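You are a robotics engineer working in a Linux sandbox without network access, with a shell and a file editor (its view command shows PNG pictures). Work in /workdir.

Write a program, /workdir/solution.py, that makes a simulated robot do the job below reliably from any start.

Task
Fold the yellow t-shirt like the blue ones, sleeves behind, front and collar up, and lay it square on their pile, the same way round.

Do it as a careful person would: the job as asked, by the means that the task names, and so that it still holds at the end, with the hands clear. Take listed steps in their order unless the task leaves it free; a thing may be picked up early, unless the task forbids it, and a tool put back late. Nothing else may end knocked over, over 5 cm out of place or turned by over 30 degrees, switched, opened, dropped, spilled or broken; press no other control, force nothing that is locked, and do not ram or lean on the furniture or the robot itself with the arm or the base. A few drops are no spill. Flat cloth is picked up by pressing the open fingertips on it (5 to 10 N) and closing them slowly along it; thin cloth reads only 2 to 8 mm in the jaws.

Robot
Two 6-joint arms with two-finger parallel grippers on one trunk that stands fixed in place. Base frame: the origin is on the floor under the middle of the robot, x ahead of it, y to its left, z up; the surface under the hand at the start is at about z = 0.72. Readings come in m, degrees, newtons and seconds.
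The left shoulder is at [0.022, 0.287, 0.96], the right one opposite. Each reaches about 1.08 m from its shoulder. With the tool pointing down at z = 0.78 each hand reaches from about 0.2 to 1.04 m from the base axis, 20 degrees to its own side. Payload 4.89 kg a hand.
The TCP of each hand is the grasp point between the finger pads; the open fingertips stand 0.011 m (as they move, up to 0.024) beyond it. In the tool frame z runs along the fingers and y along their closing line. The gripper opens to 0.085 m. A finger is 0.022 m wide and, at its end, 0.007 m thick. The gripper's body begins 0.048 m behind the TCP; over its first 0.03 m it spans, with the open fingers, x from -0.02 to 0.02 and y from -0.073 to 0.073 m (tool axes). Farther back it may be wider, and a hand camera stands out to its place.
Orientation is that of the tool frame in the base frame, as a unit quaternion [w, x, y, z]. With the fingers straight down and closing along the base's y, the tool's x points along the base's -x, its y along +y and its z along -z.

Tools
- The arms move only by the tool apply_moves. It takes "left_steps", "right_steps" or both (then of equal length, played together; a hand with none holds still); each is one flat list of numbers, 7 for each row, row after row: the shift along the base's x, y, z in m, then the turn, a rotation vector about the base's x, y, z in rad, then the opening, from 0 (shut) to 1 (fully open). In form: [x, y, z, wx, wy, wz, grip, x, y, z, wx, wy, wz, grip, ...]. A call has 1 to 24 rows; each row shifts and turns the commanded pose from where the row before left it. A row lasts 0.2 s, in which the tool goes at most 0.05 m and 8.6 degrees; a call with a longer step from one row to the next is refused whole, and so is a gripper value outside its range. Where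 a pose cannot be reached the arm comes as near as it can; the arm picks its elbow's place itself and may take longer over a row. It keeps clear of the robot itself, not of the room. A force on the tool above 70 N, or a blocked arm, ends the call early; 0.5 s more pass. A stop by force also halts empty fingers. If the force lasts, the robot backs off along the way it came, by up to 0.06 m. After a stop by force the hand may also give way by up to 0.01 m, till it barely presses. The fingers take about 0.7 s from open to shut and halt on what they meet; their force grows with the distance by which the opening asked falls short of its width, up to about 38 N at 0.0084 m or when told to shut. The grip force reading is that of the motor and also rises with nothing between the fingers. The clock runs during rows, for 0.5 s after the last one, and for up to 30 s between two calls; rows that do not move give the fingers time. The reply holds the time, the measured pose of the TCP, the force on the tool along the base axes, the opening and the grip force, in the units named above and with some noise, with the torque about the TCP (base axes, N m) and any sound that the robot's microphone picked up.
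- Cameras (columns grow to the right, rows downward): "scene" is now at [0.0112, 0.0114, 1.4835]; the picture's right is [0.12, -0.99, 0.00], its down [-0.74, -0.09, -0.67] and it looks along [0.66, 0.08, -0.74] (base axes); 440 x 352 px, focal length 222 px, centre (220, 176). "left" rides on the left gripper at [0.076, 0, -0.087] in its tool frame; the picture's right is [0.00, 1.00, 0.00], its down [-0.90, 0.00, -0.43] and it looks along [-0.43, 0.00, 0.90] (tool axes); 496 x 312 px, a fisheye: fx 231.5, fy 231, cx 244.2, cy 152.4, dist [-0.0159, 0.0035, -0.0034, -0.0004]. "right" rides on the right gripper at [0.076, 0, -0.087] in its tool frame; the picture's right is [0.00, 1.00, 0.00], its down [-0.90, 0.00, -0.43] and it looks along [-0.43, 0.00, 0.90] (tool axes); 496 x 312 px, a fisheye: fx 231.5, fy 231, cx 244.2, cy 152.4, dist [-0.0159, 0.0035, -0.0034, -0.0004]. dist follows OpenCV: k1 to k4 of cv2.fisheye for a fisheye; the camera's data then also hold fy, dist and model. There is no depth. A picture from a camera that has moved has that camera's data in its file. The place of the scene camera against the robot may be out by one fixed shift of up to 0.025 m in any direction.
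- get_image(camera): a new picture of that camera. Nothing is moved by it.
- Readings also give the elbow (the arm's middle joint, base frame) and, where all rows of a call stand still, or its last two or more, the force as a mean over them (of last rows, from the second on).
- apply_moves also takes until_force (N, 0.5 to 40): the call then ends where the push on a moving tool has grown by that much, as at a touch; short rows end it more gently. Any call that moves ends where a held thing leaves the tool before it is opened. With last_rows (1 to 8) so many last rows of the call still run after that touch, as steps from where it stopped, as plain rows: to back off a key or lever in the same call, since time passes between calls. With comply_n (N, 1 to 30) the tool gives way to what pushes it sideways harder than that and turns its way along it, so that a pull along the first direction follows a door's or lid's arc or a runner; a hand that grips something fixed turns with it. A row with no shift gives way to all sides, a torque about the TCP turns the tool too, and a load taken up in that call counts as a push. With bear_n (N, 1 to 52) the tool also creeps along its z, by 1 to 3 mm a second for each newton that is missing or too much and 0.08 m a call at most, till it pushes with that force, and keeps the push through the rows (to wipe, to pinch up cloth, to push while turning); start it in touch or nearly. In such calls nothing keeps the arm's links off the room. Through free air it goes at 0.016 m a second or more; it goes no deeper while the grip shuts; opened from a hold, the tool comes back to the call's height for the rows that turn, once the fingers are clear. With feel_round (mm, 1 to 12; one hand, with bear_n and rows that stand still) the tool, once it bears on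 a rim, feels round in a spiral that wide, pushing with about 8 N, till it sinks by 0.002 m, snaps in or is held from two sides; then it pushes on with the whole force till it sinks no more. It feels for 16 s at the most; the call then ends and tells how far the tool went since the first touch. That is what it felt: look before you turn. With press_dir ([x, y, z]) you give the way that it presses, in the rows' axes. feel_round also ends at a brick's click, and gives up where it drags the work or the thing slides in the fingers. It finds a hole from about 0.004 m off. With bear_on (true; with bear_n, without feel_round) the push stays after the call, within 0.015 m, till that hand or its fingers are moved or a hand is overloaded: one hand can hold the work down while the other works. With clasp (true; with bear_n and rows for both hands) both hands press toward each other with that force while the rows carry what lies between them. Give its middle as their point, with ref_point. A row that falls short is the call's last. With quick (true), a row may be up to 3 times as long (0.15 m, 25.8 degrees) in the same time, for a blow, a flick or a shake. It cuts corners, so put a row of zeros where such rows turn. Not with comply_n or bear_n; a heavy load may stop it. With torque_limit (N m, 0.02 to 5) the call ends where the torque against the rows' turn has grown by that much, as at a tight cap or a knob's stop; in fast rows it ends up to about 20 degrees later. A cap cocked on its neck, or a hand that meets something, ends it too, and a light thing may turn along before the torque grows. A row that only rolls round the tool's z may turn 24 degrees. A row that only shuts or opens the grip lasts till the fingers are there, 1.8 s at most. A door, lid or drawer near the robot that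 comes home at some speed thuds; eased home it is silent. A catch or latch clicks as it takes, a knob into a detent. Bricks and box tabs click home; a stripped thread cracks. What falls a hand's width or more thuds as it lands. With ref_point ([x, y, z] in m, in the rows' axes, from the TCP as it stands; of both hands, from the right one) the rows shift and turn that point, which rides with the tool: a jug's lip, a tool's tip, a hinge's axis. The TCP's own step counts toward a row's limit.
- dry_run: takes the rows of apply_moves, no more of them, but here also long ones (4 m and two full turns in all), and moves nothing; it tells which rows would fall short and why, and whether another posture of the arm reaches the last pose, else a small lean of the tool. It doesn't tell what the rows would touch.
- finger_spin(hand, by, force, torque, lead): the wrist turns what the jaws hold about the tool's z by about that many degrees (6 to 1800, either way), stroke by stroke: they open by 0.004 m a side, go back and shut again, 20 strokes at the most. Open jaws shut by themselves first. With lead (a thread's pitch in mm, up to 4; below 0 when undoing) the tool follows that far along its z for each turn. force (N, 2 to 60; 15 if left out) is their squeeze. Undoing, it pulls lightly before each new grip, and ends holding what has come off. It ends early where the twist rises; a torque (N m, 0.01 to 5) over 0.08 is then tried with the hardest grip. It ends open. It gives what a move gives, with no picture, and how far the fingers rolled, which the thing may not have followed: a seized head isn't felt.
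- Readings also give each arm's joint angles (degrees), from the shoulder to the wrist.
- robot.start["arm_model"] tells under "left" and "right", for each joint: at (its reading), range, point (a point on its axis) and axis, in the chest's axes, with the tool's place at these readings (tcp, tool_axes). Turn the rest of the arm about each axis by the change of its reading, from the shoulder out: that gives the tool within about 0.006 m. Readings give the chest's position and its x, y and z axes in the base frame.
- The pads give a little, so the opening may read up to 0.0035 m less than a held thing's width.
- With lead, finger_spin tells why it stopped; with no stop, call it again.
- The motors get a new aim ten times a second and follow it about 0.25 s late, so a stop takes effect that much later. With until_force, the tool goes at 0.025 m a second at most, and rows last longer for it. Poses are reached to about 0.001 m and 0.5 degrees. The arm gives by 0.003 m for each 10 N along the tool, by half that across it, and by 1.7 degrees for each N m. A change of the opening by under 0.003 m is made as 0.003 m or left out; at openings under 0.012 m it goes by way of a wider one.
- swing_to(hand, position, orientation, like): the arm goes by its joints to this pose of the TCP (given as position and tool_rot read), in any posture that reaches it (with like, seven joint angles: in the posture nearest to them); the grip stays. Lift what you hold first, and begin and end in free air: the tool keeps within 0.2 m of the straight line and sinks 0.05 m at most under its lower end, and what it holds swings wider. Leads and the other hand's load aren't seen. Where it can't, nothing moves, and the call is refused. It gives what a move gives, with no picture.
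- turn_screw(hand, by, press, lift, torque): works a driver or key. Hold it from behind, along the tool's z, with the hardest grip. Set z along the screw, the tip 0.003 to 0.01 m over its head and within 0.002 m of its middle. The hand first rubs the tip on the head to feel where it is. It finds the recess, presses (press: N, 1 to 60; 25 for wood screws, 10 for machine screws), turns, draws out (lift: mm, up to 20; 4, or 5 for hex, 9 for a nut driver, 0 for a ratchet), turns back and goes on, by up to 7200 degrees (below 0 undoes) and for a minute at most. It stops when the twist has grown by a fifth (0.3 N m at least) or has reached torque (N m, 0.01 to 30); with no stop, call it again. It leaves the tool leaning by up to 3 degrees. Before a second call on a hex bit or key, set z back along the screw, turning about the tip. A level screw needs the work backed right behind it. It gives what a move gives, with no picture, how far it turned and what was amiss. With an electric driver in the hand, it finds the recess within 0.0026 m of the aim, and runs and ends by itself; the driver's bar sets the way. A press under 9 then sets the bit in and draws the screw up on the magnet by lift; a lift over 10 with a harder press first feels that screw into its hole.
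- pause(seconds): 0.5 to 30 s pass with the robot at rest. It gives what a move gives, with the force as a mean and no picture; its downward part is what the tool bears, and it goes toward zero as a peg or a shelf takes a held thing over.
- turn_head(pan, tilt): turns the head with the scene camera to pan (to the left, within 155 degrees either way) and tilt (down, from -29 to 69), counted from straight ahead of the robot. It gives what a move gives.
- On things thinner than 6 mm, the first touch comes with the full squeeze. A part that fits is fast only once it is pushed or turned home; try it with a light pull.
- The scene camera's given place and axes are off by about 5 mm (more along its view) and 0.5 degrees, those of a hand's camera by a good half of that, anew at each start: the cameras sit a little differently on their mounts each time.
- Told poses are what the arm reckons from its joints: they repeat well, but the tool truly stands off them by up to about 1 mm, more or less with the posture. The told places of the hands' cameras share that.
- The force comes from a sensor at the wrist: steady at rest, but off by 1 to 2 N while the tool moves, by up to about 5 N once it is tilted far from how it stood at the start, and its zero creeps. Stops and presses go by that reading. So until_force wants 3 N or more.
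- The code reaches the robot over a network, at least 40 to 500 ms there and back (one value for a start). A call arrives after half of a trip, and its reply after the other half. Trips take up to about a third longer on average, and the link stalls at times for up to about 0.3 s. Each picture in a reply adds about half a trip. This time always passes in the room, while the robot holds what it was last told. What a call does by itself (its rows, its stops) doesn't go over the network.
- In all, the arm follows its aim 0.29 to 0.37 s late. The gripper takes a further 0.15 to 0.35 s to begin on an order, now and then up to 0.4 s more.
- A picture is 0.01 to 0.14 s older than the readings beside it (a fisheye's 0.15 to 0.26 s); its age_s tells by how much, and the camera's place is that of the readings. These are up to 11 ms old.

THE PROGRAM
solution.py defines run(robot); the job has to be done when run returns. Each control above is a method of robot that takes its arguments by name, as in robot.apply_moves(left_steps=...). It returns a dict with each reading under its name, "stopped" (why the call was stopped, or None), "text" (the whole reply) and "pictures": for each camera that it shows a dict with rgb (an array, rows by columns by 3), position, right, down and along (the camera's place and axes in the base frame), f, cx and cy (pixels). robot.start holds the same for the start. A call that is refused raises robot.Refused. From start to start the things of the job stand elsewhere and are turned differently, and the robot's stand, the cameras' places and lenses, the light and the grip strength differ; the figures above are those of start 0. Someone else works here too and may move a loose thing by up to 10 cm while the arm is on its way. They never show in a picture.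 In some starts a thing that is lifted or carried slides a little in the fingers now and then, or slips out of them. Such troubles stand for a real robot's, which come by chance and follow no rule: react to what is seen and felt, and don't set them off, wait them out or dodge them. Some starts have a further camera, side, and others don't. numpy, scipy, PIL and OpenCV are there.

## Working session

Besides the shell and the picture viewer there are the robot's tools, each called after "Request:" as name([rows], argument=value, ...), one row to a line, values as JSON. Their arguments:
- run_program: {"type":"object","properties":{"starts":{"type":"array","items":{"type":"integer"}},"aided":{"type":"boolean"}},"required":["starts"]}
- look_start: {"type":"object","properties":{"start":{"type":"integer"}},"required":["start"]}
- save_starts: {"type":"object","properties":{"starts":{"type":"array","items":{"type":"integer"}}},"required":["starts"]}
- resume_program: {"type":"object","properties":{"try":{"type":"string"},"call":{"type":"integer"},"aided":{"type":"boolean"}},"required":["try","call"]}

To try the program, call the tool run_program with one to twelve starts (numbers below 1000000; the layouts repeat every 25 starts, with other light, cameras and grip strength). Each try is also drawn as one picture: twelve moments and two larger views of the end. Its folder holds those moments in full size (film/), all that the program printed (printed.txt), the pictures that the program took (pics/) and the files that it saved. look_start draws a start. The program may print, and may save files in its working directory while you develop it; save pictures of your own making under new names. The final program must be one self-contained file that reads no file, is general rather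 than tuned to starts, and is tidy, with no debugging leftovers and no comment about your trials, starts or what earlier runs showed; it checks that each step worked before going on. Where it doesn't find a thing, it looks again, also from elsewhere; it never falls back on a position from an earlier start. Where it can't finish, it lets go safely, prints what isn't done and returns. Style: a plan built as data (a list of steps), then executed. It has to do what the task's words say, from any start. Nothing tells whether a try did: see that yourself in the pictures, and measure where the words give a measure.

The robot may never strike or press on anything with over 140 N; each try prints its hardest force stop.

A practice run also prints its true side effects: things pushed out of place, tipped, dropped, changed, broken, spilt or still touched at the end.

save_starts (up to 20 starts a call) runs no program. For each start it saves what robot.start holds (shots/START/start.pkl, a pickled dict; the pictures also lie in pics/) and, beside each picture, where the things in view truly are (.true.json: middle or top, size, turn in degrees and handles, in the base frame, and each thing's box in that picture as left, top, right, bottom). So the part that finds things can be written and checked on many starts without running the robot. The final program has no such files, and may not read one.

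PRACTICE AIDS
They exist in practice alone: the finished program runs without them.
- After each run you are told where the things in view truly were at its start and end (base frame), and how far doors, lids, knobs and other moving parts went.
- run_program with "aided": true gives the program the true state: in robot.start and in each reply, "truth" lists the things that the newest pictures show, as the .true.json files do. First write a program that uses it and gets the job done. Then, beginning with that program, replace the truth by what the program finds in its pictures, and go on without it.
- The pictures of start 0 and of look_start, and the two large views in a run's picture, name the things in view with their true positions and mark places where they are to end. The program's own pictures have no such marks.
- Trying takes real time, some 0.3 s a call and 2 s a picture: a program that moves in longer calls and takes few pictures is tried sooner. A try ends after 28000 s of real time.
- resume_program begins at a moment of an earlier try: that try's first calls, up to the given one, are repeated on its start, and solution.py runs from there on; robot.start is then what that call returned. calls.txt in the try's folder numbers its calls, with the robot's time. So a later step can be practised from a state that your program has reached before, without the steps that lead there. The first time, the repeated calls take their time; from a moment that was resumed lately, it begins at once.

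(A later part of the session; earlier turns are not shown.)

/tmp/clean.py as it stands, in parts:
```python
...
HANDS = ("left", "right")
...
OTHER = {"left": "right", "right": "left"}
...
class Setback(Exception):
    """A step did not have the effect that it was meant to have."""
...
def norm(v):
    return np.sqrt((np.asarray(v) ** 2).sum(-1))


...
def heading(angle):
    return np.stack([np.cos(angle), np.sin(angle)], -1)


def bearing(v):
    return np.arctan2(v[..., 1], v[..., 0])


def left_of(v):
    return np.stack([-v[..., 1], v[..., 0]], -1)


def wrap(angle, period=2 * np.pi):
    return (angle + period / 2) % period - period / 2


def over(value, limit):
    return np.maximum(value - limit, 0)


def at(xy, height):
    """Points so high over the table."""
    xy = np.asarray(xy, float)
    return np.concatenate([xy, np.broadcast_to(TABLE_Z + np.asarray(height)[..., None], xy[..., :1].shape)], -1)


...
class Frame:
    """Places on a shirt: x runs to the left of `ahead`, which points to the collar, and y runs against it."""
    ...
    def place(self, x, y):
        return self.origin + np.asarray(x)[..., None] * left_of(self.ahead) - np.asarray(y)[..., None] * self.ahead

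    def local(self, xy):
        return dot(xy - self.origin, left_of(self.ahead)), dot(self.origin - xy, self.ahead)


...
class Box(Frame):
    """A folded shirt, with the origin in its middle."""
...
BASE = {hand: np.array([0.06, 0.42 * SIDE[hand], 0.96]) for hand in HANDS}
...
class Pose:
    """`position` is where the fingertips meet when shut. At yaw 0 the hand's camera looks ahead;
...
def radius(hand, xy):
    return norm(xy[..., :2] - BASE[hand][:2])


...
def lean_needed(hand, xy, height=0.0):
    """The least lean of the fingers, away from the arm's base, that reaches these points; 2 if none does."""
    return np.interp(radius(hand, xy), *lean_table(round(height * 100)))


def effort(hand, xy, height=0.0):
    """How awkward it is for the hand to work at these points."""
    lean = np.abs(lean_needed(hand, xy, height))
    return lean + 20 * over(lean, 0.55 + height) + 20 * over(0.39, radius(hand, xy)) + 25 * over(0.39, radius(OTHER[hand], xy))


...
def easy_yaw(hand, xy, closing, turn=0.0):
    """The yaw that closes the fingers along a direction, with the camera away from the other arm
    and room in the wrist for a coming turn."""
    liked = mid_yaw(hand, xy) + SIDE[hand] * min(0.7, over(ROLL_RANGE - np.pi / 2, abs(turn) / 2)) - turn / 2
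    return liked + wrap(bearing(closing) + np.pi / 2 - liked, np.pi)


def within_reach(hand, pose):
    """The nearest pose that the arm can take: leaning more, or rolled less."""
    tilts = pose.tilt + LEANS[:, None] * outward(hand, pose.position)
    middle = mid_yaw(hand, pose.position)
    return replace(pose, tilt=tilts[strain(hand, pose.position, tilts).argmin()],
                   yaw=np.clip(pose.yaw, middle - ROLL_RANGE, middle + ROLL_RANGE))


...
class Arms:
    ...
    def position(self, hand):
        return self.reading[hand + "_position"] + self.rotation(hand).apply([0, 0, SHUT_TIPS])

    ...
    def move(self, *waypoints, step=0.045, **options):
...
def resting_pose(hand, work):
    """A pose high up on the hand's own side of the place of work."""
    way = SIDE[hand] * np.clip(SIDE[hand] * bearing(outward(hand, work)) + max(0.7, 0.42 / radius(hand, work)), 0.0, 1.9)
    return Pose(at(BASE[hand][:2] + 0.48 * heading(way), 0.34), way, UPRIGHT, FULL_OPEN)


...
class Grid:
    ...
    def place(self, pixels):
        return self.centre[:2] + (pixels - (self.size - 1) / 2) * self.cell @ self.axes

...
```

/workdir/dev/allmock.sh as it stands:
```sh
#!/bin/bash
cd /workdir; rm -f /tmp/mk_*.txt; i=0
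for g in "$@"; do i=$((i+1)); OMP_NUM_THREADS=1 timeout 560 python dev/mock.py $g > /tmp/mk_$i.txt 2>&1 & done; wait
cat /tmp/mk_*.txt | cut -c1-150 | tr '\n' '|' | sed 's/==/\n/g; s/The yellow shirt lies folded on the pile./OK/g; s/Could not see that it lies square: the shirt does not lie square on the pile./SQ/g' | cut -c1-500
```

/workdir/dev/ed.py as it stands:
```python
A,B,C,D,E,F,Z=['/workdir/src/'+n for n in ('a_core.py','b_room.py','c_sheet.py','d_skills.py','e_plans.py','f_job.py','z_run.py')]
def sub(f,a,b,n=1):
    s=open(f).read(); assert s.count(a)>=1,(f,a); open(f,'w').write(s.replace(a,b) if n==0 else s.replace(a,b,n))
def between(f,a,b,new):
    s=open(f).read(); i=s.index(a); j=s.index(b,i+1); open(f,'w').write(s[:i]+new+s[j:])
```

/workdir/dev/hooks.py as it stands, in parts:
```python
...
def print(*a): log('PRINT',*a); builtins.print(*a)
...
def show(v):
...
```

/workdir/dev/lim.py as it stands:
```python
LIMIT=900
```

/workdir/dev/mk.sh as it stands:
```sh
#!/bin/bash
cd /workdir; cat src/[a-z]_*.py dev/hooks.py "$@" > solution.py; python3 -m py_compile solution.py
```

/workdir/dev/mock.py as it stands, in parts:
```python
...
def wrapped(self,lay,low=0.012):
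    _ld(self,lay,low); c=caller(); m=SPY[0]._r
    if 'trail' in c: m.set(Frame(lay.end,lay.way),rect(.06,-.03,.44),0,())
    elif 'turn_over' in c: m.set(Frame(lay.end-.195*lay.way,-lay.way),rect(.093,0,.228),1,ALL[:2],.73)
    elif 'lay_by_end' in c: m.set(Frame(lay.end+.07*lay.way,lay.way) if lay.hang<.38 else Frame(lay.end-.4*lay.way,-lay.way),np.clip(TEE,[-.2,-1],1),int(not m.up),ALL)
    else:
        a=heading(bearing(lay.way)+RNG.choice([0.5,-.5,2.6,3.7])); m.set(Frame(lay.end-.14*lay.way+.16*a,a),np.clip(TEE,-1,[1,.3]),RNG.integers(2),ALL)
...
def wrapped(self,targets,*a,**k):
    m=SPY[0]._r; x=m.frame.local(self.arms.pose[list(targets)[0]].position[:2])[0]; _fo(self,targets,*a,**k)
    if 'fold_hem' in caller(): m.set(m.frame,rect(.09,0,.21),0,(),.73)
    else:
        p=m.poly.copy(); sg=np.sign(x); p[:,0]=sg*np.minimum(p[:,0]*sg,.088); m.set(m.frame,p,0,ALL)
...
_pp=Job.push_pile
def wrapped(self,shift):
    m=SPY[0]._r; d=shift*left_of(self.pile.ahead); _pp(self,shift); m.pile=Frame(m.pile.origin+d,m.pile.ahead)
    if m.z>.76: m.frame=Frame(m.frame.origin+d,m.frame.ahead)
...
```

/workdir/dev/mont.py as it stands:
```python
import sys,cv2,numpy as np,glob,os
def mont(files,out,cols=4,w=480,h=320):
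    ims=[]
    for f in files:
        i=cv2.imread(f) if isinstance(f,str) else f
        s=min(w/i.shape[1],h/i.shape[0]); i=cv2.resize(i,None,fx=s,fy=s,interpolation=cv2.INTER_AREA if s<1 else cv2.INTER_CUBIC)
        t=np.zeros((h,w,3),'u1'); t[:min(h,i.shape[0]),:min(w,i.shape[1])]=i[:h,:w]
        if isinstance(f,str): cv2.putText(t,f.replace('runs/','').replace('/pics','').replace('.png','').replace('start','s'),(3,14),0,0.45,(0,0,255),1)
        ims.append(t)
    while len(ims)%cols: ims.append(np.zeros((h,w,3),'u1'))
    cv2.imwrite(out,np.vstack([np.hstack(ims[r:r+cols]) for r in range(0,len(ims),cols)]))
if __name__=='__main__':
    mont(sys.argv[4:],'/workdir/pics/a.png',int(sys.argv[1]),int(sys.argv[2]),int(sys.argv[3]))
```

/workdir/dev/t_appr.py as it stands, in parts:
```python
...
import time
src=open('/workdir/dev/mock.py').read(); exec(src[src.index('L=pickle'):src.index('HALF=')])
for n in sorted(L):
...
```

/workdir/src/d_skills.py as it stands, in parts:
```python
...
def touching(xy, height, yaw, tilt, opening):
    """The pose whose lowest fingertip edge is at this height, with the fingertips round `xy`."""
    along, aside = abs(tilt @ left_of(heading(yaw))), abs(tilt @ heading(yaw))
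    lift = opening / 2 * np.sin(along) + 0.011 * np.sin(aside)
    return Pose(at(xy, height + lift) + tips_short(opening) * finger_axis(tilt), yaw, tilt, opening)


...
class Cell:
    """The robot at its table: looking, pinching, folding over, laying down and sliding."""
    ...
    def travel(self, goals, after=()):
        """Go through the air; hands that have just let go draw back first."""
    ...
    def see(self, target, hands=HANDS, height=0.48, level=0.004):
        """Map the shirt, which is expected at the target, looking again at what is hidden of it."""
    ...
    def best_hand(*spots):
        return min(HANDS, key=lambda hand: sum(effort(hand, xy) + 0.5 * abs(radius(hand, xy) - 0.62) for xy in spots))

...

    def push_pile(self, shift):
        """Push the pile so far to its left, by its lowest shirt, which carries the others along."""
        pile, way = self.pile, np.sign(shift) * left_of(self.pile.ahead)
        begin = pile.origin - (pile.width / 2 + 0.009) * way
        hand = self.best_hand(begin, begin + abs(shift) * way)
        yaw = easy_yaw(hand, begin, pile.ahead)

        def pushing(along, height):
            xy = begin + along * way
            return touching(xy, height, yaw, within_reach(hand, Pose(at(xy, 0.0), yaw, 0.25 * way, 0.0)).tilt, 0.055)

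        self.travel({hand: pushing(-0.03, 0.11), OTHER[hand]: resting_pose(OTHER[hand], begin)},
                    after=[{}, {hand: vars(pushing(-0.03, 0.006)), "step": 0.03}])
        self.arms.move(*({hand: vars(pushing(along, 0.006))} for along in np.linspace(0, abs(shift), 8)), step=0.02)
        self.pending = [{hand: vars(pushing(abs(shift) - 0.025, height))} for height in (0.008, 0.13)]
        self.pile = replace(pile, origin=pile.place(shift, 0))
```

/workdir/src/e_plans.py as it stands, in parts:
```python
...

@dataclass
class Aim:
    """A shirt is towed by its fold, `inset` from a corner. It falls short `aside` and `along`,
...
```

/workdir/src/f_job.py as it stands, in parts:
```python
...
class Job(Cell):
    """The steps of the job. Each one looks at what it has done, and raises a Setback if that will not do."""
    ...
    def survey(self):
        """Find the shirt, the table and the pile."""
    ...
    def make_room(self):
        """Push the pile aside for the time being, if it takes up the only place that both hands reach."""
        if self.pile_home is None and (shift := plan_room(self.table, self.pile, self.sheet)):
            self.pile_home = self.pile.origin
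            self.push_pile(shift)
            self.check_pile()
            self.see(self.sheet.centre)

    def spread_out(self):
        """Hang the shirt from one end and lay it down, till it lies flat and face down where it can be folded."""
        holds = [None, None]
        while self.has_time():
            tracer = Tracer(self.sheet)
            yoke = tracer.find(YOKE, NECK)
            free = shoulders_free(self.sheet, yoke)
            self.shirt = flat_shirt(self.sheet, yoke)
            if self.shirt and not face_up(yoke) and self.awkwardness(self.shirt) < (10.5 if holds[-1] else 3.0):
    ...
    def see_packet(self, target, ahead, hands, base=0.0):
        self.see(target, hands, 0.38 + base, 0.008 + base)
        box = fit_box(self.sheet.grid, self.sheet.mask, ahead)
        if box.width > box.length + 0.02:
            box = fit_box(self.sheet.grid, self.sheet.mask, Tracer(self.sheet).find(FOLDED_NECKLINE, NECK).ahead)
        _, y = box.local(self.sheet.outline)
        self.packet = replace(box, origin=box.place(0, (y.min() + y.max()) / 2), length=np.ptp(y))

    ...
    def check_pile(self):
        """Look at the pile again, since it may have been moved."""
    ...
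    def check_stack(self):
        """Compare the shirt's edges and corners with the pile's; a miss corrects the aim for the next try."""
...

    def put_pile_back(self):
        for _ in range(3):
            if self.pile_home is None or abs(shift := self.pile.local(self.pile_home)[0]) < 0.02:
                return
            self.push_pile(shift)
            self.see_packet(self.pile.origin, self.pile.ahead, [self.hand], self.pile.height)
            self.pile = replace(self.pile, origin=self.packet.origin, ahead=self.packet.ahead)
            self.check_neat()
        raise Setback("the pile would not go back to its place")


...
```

View /workdir/pics/b.png

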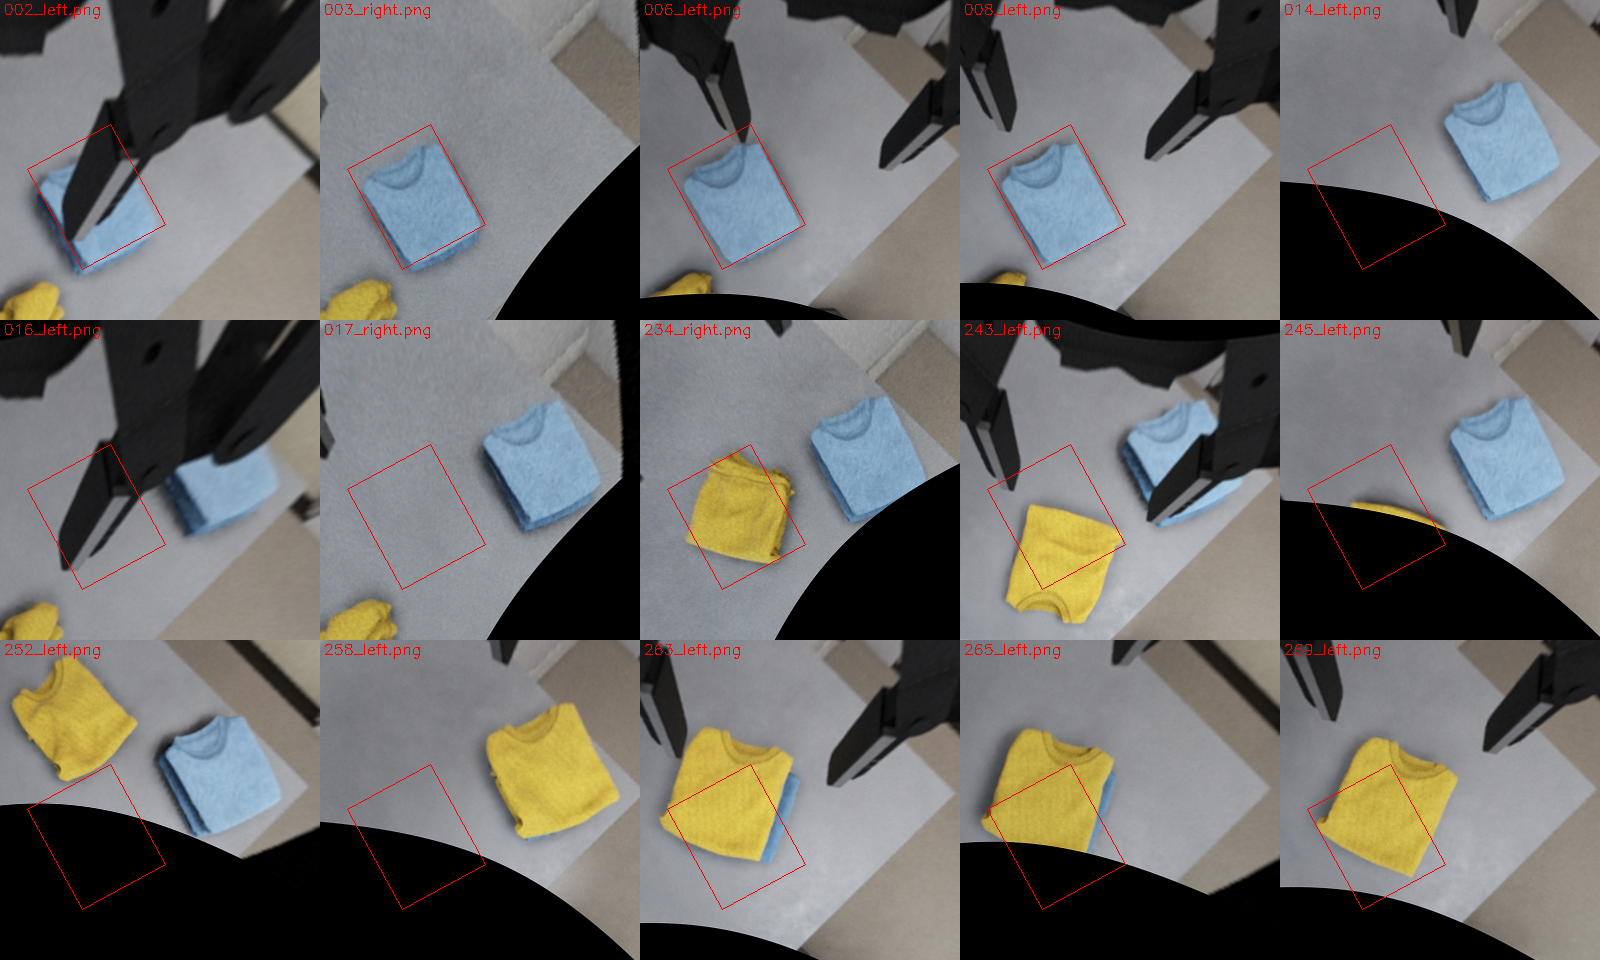

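```bash
cd /workdir; cat > /tmp/t2.py <<'EOF'
exec(open('/workdir/dev/lib.py').read())
for r in (0.8,0.85,0.9,0.93,0.96,0.99,1.02): print(r, lean_needed('left',BASE['left'][:2]+np.array([r,0.])))
for name,pile,shift in (('out',Box(np.array([0.749,0.294]),heading(np.radians(28)),0.19,0.229),-0.28),('back',Box(np.array([0.885,0.04]),heading(np.radians(26)),0.19,0.229),0.28)):
    way=np.sign(shift)*left_of(pile.ahead); begin=pile.origin-(pile.width/2+0.009)*way
    print(name,'chosen',Cell.best_hand(begin,begin+abs(shift)*way))
    for hand in HANDS:
        yaw=easy_yaw(hand,begin,pile.ahead)
        for along in (0,0.09,0.18,0.28):
            xy=begin+along*way; t=within_reach(hand,Pose(at(xy,0.0),yaw,0.25*way,0.0)).tilt
            print(' ',hand,along,'r %.2f'%radius(hand,xy),'toward %.2f roll %.2f'%(t@way,t@pile.ahead))
EOF
python3 /tmp/t2.py; cat dev/hooks.py; grep -n "push\|pile" dev/mock.py | head -30
```

```text
0.8 0.0
0.85 0.0
0.9 0.0
0.93 0.10471975511965673
0.96 0.22252947962927397
0.99 0.3534291735288487
1.02 0.5105088062083379
out chosen left
  left 0 r 0.64 toward 0.25 roll -0.00
  left 0.09 r 0.69 toward 0.25 roll -0.00
  left 0.18 r 0.75 toward 0.25 roll -0.00
  left 0.28 r 0.82 toward 0.25 roll -0.00
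  right 0 r 1.03 toward -0.03 roll 0.65
  right 0.09 r 1.00 toward 0.09 roll 0.47
  right 0.18 r 0.97 toward 0.17 roll 0.34
  right 0.28 r 0.95 toward 0.22 roll 0.23
back chosen left
  left 0 r 0.99 toward -0.22 roll 0.33
  left 0.09 r 0.92 toward 0.05 roll 0.16
  left 0.18 r 0.85 toward 0.25 roll -0.00
  left 0.28 r 0.78 toward 0.25 roll -0.00
  right 0 r 0.94 toward 0.24 roll 0.18
  right 0.09 r 0.94 toward 0.26 roll 0.16
  right 0.18 r 0.95 toward 0.27 roll 0.17
  right 0.28 r 0.97 toward 0.30 roll 0.22

# ======== development hooks
import pickle, time, traceback, builtins
np.set_printoptions(precision=3, suppress=True, linewidth=200)
def log(*a):
    with open('log.txt','a') as f: builtins.print(*a,file=f)
def print(*a): log('PRINT',*a); builtins.print(*a)
class Spy:
    def __init__(s,robot):
        s._r=robot; s.start=robot.start; s.Refused=robot.Refused; s.truth={}; s.n=0; s.t=robot.start.get('t',0); s.keep(robot.start); s.t0=time.time()
    def keep(s,rep):
        for t in rep.get('truth') or []:
            s.truth[t['name'] if 'size' not in t else 'pile%.2f'%t['centre'][2]]=t
    def __getattr__(s,name):
        f=getattr(s._r,name)
        def call(**kw):
            if s.t-s.start.get('t',0)>globals().get('LIMIT',1e9): raise TimeoutError
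            try: rep=f(**kw)
            except s.Refused as e: log('REFUSED',str(e)[:300]); raise
            s.n+=1; s.keep(rep); s.t=rep.get('t',s.t)
            who='/'.join(x.name for x in traceback.extract_stack()[-9:-1] if x.name not in('play','move','run','call','<module>','press','wrapped'))[-44:]
            if name=='get_image': log(' ',s.n,'pic',kw['camera'])
            else: log(' ',s.n,f"{s.t:.1f}",who,*[f"{h[0]}{np.array(rep[h+'_position'])} F{np.array(rep[h+'_force'])} o{rep[h+'_opening']*1000:.1f}" for h in HANDS if h+'_steps' in kw],(rep.get('stopped') or '')[:90],*[l[:170] for l in rep['text'].split('\n') if l and not l.startswith(('t:','left_','right_','chest','head','stopped')) and 'joints allow' not in l])
            return rep
        return call
    def shirt(s): return s.truth.get('yellow t-shirt')
SAVED=[0]; SPY=[None]
def save(cell,tag,views,**extra):
    SAVED[0]+=1; r=cell.robot
    log('SAVE',SAVED[0],tag,'call',r.n,{k:(np.round(v,3).tolist()) for k,v in (r.shirt() or {}).items() if k in('own_corners','lies_open','neck','top_z')})
    pickle.dump(dict(tag=tag,views=[(v.picture,v.camera,np.packbits(v.clear)) for v in views],truth=dict(r.truth),table=cell.table and vars(cell.table),pile=cell.pile and vars(cell.pile),reading={k:v for k,v in cell.arms.reading.items() if k not in('pictures','text')},n=r.n,state=dict(shirt=cell.shirt and {k:np.asarray(x).tolist() for k,x in vars(cell.shirt).items()},packet=cell.packet and {k:np.asarray(x).tolist() for k,x in vars(cell.packet).items()},hand=cell.hand,aim=cell.aim and vars(cell.aim)),**extra),open(f'v{SAVED[0]:02d}_{tag}.pkl','wb'))
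def show(v):
    if isinstance(v,np.ndarray): return np.array2string(v) if v.size<9 else '..'
    if isinstance(v,(float,np.floating)): return f'{v:.3f}'
    if isinstance(v,Match): return f'M({show(v.origin)},{np.degrees(bearing(v.ahead)):.0f},s{v.score:.2f} '+' '.join(f'{(k if isinstance(k,str) else k[0])[:3]}{x:.2f}' for k,x in v.strokes.items())+')'
    if isinstance(v,Box): return f'B({show(v.origin)},{np.degrees(bearing(v.ahead)):.1f},{v.width:.3f}x{v.length:.3f},h{v.height:.3f})'
    if isinstance(v,Frame): return f'F({show(v.origin)},{np.degrees(bearing(v.ahead)):.1f})'
    if isinstance(v,(Lay,Grip,Table,Throw)): return type(v).__name__+'('+' '.join(f'{k}={show(x)}' for k,x in vars(v).items())+')'
    if isinstance(v,dict): return '{'+' '.join(f'{k}:{show(x)}' for k,x in v.items())+'}'
    if isinstance(v,(list,tuple)): return '['+' '.join(map(show,v))+']'
    return str(v) if isinstance(v,(str,int,bool,np.bool_,type(None))) else '_'
def watch(owner,name,args=True,result=True):
    f=owner[name] if isinstance(owner,dict) else getattr(owner,name)
    def wrapped(*a,**k):
        if args: log(f'> [{SPY[0].n} {SPY[0].t:.0f}s]',name,*[x for x in map(show,a) if x!='_'],show(k) if k else '')
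        out=f(*a,**k)
        if result: log('<',name,show(out))
        return out
    if isinstance(owner,dict): owner[name]=wrapped
    else: setattr(owner,name,wrapped)
    return wrapped
_sheet=Sheet.__init__
def _init(self,views,centre,table,height=0.004):
    self.views,self.level=list(views),height; _sheet(self,views,centre,table,height)
Sheet.__init__=_init
_see=Cell.see
def wrapped(self,*a,**k):
    out=_see(self,*a,**k); st=[x.name for x in traceback.extract_stack()[:-1] if x.name not in('wrapped','see_packet','see_in_place','lay_out')]
    save(self,st[-1],out.views,centre=out.grid.centre,level=out.level); log('  area %.3f hidden %d'%(out.area,len(out.hidden))); return out
Cell.see=wrapped
_packet=Job.see_packet
def wrapped(self,*a,**k): _packet(self,*a,**k); log('  PACKET',show(self.packet))
Job.see_packet=wrapped
_mp=measure_pile
def measure_pile(view,centre,height,table):
    out=_mp(view,centre,height,table); log('PILE',show(out),[(k,np.round(t['centre'],3).tolist(),round(t['yaw']+90,1)) for k,t in SPY[0].truth.items() if k.startswith('pile')]); return out
_ph=pile_height
def pile_height(views,centre):
    SAVED[0]+=0; pickle.dump(dict(views=[(v.picture,v.camera,np.packbits(v.clear)) for v in views],truth=dict(SPY[0].truth),table=None,centre=centre),open(f'pile{SPY[0].n}.pkl','wb')); return _ph(views,centre)
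def _setback(self,*a):
    Exception.__init__(self,*a); log('SETBACK',a,[f'{x.name}:{x.lineno}' for x in traceback.extract_stack()[-6:-1]])
Setback.__init__=_setback
for _n in WATCHED if 'WATCHED' in globals() else 'lay_by_end lay_by_far_tips trail pinch draw_off_pile fold_over slide hoist'.split(): watch(Job,_n,result=False)
_cs=Aim.correct
def wrapped(*a): _cs(*a); log('AIM',a[0])
Aim.correct=wrapped
_tw=Job.tow
def wrapped(self,hand,aim,*a): log('TOW',aim); _tw(self,hand,aim,*a)
Job.tow=wrapped
watch(globals(),'plan_room',args=False); watch(Job,'push_pile',result=False)
watch(globals(),'plan_retreat',args=False)
for _n in ['pull_taut']: watch(Job,_n,args=False)
for _n in 'flat_shirt shoulders_free faults find_table plan_approach'.split(): watch(globals(),_n,args=False)
watch(Tracer,'find',args=False)
for _s in PLAN: _s.action_name=_s.action.__name__; _s.action=watch({_s.action.__name__:_s.action},_s.action.__name__,result=False)
_run=run
def run(robot):
    SPY[0]=spy=Spy(robot)
    try: (globals().get('experiment') or _run)(spy)
    except TimeoutError: print('time limit')
    except Exception: log(traceback.format_exc()); builtins.print(traceback.format_exc()[-900:])
    log('END',spy.n,spy.t); builtins.print('t',round(spy.t),'calls',spy.n)
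4:L[9]=dict(table=vars(Table(heading(np.radians(-45)),.48,1.225,-.8,.6)),pile=np.array([.148,-.877]),ahead=heading(np.radians(-59)))
5:L[7]=dict(table=vars(Table(heading(np.radians(45)),.433,1.18,-.84,.557)),pile=np.array([.9,.14]),ahead=heading(np.radians(25)))
6:L[10]=dict(table=vars(Table(heading(np.radians(45)),.48,1.23,-.854,.561)),pile=np.array([.88,.11]),ahead=heading(np.radians(65)))
9:for n,(c,a) in pickle.load(open('/workdir/dev/piles.pkl','rb')).items(): L[n].update(pile=c,ahead=a)
25:        s.table=Table(**d['table']); s.pile=Frame(d['pile']+.11*d['ahead'],d['ahead']); s.ptex=texture(rect(.09,0,.215),1,ALL[:2],(120,160,200))
61:        for fr,(t,m),z in ((s.pile,s.ptex,.762),(s.frame,s.tex,s.z)):
89:    _tow(self,hand,side,goal,heights); m=SPY[0]._r; on='draw_onto_pile' in caller(); m.n=getattr(m,'n',0)+1
92:_pp=Job.push_pile
94:    m=SPY[0]._r; d=shift*left_of(self.pile.ahead); _pp(self,shift); m.pile=Frame(m.pile.origin+d,m.pile.ahead)
96:Job.push_pile=wrapped
```

```bash
cd /workdir; python3 - <<'EOF'
exec(open('dev/ed.py').read())
s=open(D).read(); i=s.index("    def push_pile(self, shift):")
s=s[:i]+'''    def push_pile(self, goal):
        """Push the pile one short stroke toward a frame, by the side of its lowest shirt, which carries the others along.

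        The fingers lean back from the upper shirts, and steer by turning and by standing off the middle."""
        pile = self.pile
        x, y = pile.local(goal.origin)
        inward, stroke = np.copysign(1, x) * left_of(pile.ahead), np.clip(abs(x), 0.03, 0.1)
        way = inward - np.clip(y / max(abs(x), stroke), -0.35, 0.35) * pile.ahead
        curve = np.clip(wrap(bearing(goal.ahead) - bearing(pile.ahead)) / stroke, -2.5, 2.5)
        arm = -(pile.width / 2 + 0.009) * way - 0.008 * curve * left_of(inward)

        def pushing(hand, along, height):
            turn = curve * over(along, 0)
            xy = pile.origin + along * way + norm(arm) * heading(bearing(arm) + turn)
            yaw = easy_yaw(hand, pile.origin + arm, pile.ahead) + turn
            return touching(xy, height, yaw, within_reach(hand, Pose(at(xy, 0.0), yaw, 0.33 * inward, 0.0)).tilt, 0.06)

        hand = min(HANDS, key=lambda hand: sum(
            effort(hand, pose.position[:2]) + 3 * norm(pose.tilt - 0.33 * inward)
            for pose in (pushing(hand, along, 0.0) for along in (0.0, stroke))))
        self.travel({hand: pushing(hand, -0.035, 0.12), OTHER[hand]: resting_pose(OTHER[hand], pile.origin + arm)},
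                    after=[{}, {hand: vars(pushing(hand, -0.035, 0.005)), "step": 0.03}])
        self.arms.move(*({hand: vars(pushing(hand, along, 0.005))} for along in np.linspace(0, stroke, 6)), step=0.02)
        self.pending = [{hand: vars(pushing(hand, stroke - 0.03, height))} for height in (0.008, 0.13)]
        self.pile = replace(pile, origin=pile.origin + stroke * way, ahead=heading(bearing(pile.ahead) + curve * stroke))
'''
open(D,'w').write(s)
sub(F,'''            self.pile_home = self.pile.origin
            self.push_pile(shift)
            self.check_pile()
            self.see(self.sheet.centre)
''','''            self.pile_home = self.pile
            self.move_pile(Frame(self.pile.place(shift, 0), self.pile.ahead), self.check_pile)
            self.see(self.sheet.centre)

    def move_pile(self, goal, find_anew):
        """Push the pile to a frame, finding it anew after each stroke."""
        for _ in range(10):
            if norm(self.pile.origin - goal.origin) < 0.025 and self.pile.ahead @ goal.ahead > np.cos(0.25):
                return
            self.push_pile(goal)
            find_anew()
        raise Setback("the pile would not go to its place")
''')
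between(F,"    def put_pile_back(self):","@dataclass\nclass Step",'''    def follow_stack(self):
        """Find the pile by the shirt that lies on it."""
        self.see_packet(self.pile.origin, self.pile.ahead, [self.hand], self.pile.height)
        self.pile = replace(self.pile, origin=self.packet.origin, ahead=self.packet.ahead)

    def put_pile_back(self):
        if self.pile_home:
            self.move_pile(self.pile_home, self.follow_stack)
            self.check_stack()


''')
EOF
sed -n 88,100p dev/mock.py
python3 - <<'EOF'
s=open('/workdir/dev/mock.py').read()
s=s.replace("def wrapped(self,shift):\n    m=SPY[0]._r; d=shift*left_of(self.pile.ahead); _pp(self,shift);","def wrapped(self,goal):\n    m=SPY[0]._r; o=self.pile.origin; _pp(self,goal); d=self.pile.origin-o;")
open('/workdir/dev/mock.py','w').write(s)
EOF
sed -n 92,97p dev/mock.py
cat > dev/x_push.py <<'EOF'
LIMIT=125
def experiment(robot):
    job=Job(robot); job.survey(); job.make_room()
    print('out',show(job.pile),'home',show(job.pile_home), 't',robot.t)
    if job.pile_home is None:
        job.pile_home=job.pile; job.move_pile(Frame(job.pile.place(-0.15,0.03),heading(bearing(job.pile.ahead)+0.3)),job.check_pile); print('out',show(job.pile),'t',robot.t)
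    job.move_pile(job.pile_home,job.check_pile)
    print('back',show(job.pile))
EOF
dev/mk.sh dev/lim.py; timeout 200 dev/allmock.sh "12" "3"
```

```text
def wrapped(self,hand,side,goal,heights):
    _tow(self,hand,side,goal,heights); m=SPY[0]._r; on='draw_onto_pile' in caller(); m.n=getattr(m,'n',0)+1
    a=heading(bearing(goal.ahead)+0.2*(m.n==1)); m.frame=Frame(goal.origin+.108*a,a); m.z=.772 if on else .73
Job.tow=wrapped
_pp=Job.push_pile
def wrapped(self,shift):
    m=SPY[0]._r; d=shift*left_of(self.pile.ahead); _pp(self,shift); m.pile=Frame(m.pile.origin+d,m.pile.ahead)
    if m.z>.76: m.frame=Frame(m.frame.origin+d,m.frame.ahead)
Job.push_pile=wrapped
find_table=lambda *a:SPY[0]._r.table
os.makedirs('/tmp/mock',exist_ok=True)
for n in map(int,sys.argv[1:]):
    os.makedirs(f'/tmp/mock/{n}',exist_ok=True); os.chdir(f'/tmp/mock/{n}'); os.system('rm -f *'); SAVED[0]=0; RNG=np.random.default_rng(n)
_pp=Job.push_pile
def wrapped(self,goal):
    m=SPY[0]._r; o=self.pile.origin; _pp(self,goal); d=self.pile.origin-o; m.pile=Frame(m.pile.origin+d,m.pile.ahead)
    if m.z>.76: m.frame=Frame(m.frame.origin+d,m.frame.ahead)
Job.push_pile=wrapped
find_table=lambda *a:SPY[0]._r.table

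 start 12|SQ|OK|t 337 calls 156|cpu 24|
 start 3|SQ|OK|t 259 calls 120|cpu 20|
```

```bash
cd /workdir; dev/mk.sh dev/x_push.py
```

```text
(no output)
```

Request:
run_program(starts=[12,37,62,87], aided=true)

```text
start 12: the program ran to its end; ended at 74 s after 29 calls; force stops 0; side effects: tee pile was pushed out of place; picture: runs/048_start12/film.png
truly, at the start (base frame, m): yellow t-shirt middle [0.491, 0.451, 0.745], its own corners (two of the hem, then the upper outer ends) [[0.466, 0.389, 0.722], [0.513, 0.44, 0.747], [0.408, 0.462, 0.721], [0.553, 0.402, 0.721]], the middle of its top edge [0.451, 0.545, 0.721], 21% lying open; folded blue t-shirt middle [0.756, 0.297, 0.751], turned -61.0 degrees; folded blue t-shirt middle [0.752, 0.299, 0.73], turned -64.0 degrees
truly, at the end (base frame, m): yellow t-shirt middle [0.491, 0.451, 0.745], its own corners (two of the hem, then the upper outer ends) [[0.466, 0.389, 0.722], [0.513, 0.44, 0.747], [0.408, 0.462, 0.721], [0.553, 0.402, 0.721]], the middle of its top edge [0.451, 0.545, 0.721], 21% lying open; folded blue t-shirt middle [0.807, 0.241, 0.751], turned -71.0 degrees; folded blue t-shirt middle [0.808, 0.233, 0.73], turned -77.0 degrees
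out B([0.884 0.053],27.3,0.190x0.229,h0.036) home B([0.756 0.3  ],28.1,0.190x0.229,h0.036) t 51.2
 File "solution.py", line 1623, in move_pile
    find_anew()
    ~~~~~~~~~^^
  File "solution.py", line 1822, in check_pile
    views = self.look(old.origin, [self.best_hand(old.origin)], 0.38)
  File "solution.py", line 1006, in look
    self.travel({**idle, **looking}, after=[{hand: {} for hand in idle}] * 2)
    ~~~~~~~~~~~^^^^^^^^^^^^^^^^^^^^^^^^^^^^^^^^^^^^^^^^^^^^^^^^^^^^^^^^^^^^^^
  File "solution.py", line 976, in travel
    self.arms.travel(goals, before, after)
    ~~~~~~~~~~~~~~~~^^^^^^^^^^^^^^^^^^^^^^
  File "solution.py", line 406, in travel
    self.move(*max(tried, key=lambda trial: trial[0])[1], *after, step=FREE_STEP)
    ~~~~~~~~~^^^^^^^^^^^^^^^^^^^^^^^^^^^^^^^^^^^^^^^^^^^^^^^^^^^^^^^^^^^^^^^^^^^^
  File "solution.py", line 353, in move
    raise Setback(f"the {lost[0]} hand did not get where it was sent")
<run_path>.Setback: the left hand did not get where it was sent

t 74 calls 29

start 37: the program ran to its end; ended at 63 s after 29 calls; force stops 0; side effects: tee pile was pushed out of place; picture: runs/048_start37/film.png
truly, at the start (base frame, m): yellow t-shirt middle [0.491, 0.451, 0.745], its own corners (two of the hem, then the upper outer ends) [[0.466, 0.389, 0.722], [0.513, 0.44, 0.747], [0.408, 0.462, 0.721], [0.553, 0.402, 0.721]], the middle of its top edge [0.451, 0.545, 0.721], 21% lying open
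truly, at the end (base frame, m): yellow t-shirt middle [0.491, 0.451, 0.745], its own corners (two of the hem, then the upper outer ends) [[0.466, 0.389, 0.722], [0.513, 0.44, 0.747], [0.408, 0.462, 0.721], [0.553, 0.402, 0.721]], the middle of its top edge [0.451, 0.545, 0.721], 21% lying open; folded blue t-shirt middle [0.822, 0.24, 0.751], turned -74.0 degrees; folded blue t-shirt middle [0.824, 0.227, 0.73], turned -80.0 degrees
out B([0.886 0.051],28.2,0.189x0.228,h0.036) home B([0.754 0.297],28.7,0.189x0.228,h0.036) t 44.1
 File "solution.py", line 1623, in move_pile
    find_anew()
    ~~~~~~~~~^^
  File "solution.py", line 1822, in check_pile
    views = self.look(old.origin, [self.best_hand(old.origin)], 0.38)
  File "solution.py", line 1006, in look
    self.travel({**idle, **looking}, after=[{hand: {} for hand in idle}] * 2)
    ~~~~~~~~~~~^^^^^^^^^^^^^^^^^^^^^^^^^^^^^^^^^^^^^^^^^^^^^^^^^^^^^^^^^^^^^^
  File "solution.py", line 976, in travel
    self.arms.travel(goals, before, after)
    ~~~~~~~~~~~~~~~~^^^^^^^^^^^^^^^^^^^^^^
  File "solution.py", line 406, in travel
    self.move(*max(tried, key=lambda trial: trial[0])[1], *after, step=FREE_STEP)
    ~~~~~~~~~^^^^^^^^^^^^^^^^^^^^^^^^^^^^^^^^^^^^^^^^^^^^^^^^^^^^^^^^^^^^^^^^^^^^
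  File "solution.py", line 353, in move
    raise Setback(f"the {lost[0]} hand did not get where it was sent")
<run_path>.Setback: the left hand did not get where it was sent

t 63 calls 29

start 62: the program ran to its end; ended at 65 s after 29 calls; force stops 0; side effects: tee pile was pushed out of place; picture: runs/048_start62/film.png
truly, at the start (base frame, m): yellow t-shirt middle [0.491, 0.451, 0.745], its own corners (two of the hem, then the upper outer ends) [[0.466, 0.389, 0.722], [0.513, 0.44, 0.747], [0.408, 0.462, 0.721], [0.553, 0.402, 0.721]], the middle of its top edge [0.451, 0.545, 0.721], 21% lying open; folded blue t-shirt middle [0.756, 0.297, 0.751], turned -61.0 degrees
truly, at the end (base frame, m): yellow t-shirt middle [0.491, 0.451, 0.745], its own corners (two of the hem, then the upper outer ends) [[0.466, 0.389, 0.722], [0.513, 0.44, 0.747], [0.408, 0.462, 0.721], [0.553, 0.402, 0.721]], the middle of its top edge [0.451, 0.545, 0.721], 21% lying open; folded blue t-shirt middle [0.803, 0.25, 0.751], turned -71.0 degrees; folded blue t-shirt middle [0.804, 0.243, 0.73], turned -78.0 degrees
out B([0.88  0.058],26.9,0.190x0.229,h0.036) home B([0.754 0.302],28.2,0.190x0.229,h0.036) t 44.9
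 File "solution.py", line 1623, in move_pile
    find_anew()
    ~~~~~~~~~^^
  File "solution.py", line 1822, in check_pile
    views = self.look(old.origin, [self.best_hand(old.origin)], 0.38)
  File "solution.py", line 1006, in look
    self.travel({**idle, **looking}, after=[{hand: {} for hand in idle}] * 2)
    ~~~~~~~~~~~^^^^^^^^^^^^^^^^^^^^^^^^^^^^^^^^^^^^^^^^^^^^^^^^^^^^^^^^^^^^^^
  File "solution.py", line 976, in travel
    self.arms.travel(goals, before, after)
    ~~~~~~~~~~~~~~~~^^^^^^^^^^^^^^^^^^^^^^
  File "solution.py", line 406, in travel
    self.move(*max(tried, key=lambda trial: trial[0])[1], *after, step=FREE_STEP)
    ~~~~~~~~~^^^^^^^^^^^^^^^^^^^^^^^^^^^^^^^^^^^^^^^^^^^^^^^^^^^^^^^^^^^^^^^^^^^^
  File "solution.py", line 353, in move
    raise Setback(f"the {lost[0]} hand did not get where it was sent")
<run_path>.Setback: the left hand did not get where it was sent

t 65 calls 29

start 87: the program ran to its end; ended at 29 s after 14 calls; force stops 0; side effects: tee pile was pushed out of place; picture: runs/048_start87/film.png
truly, at the start (base frame, m): yellow t-shirt middle [0.491, 0.451, 0.745], its own corners (two of the hem, then the upper outer ends) [[0.466, 0.389, 0.722], [0.513, 0.44, 0.747], [0.408, 0.462, 0.721], [0.553, 0.402, 0.721]], the middle of its top edge [0.451, 0.545, 0.721], 21% lying open; folded blue t-shirt middle [0.756, 0.297, 0.751], turned -61.0 degrees; folded blue t-shirt middle [0.752, 0.299, 0.73], turned -64.0 degrees
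truly, at the end (base frame, m): yellow t-shirt middle [0.491, 0.451, 0.745], its own corners (two of the hem, then the upper outer ends) [[0.466, 0.389, 0.722], [0.513, 0.44, 0.747], [0.408, 0.462, 0.721], [0.553, 0.402, 0.721]], the middle of its top edge [0.451, 0.545, 0.721], 21% lying open; folded blue t-shirt middle [0.843, 0.129, 0.751], turned -64.0 degrees; folded blue t-shirt middle [0.839, 0.132, 0.73], turned -66.0 degrees
 File "solution.py", line 1623, in move_pile
    find_anew()
    ~~~~~~~~~^^
  File "solution.py", line 1822, in check_pile
    views = self.look(old.origin, [self.best_hand(old.origin)], 0.38)
  File "solution.py", line 1006, in look
    self.travel({**idle, **looking}, after=[{hand: {} for hand in idle}] * 2)
    ~~~~~~~~~~~^^^^^^^^^^^^^^^^^^^^^^^^^^^^^^^^^^^^^^^^^^^^^^^^^^^^^^^^^^^^^^
  File "solution.py", line 976, in travel
    self.arms.travel(goals, before, after)
    ~~~~~~~~~~~~~~~~^^^^^^^^^^^^^^^^^^^^^^
  File "solution.py", line 406, in travel
    self.move(*max(tried, key=lambda trial: trial[0])[1], *after, step=FREE_STEP)
    ~~~~~~~~~^^^^^^^^^^^^^^^^^^^^^^^^^^^^^^^^^^^^^^^^^^^^^^^^^^^^^^^^^^^^^^^^^^^^
  File "solution.py", line 353, in move
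    raise Setback(f"the {lost[0]} hand did not get where it was sent")
<run_path>.Setback: the left hand did not get where it was sent

t 29 calls 14
```

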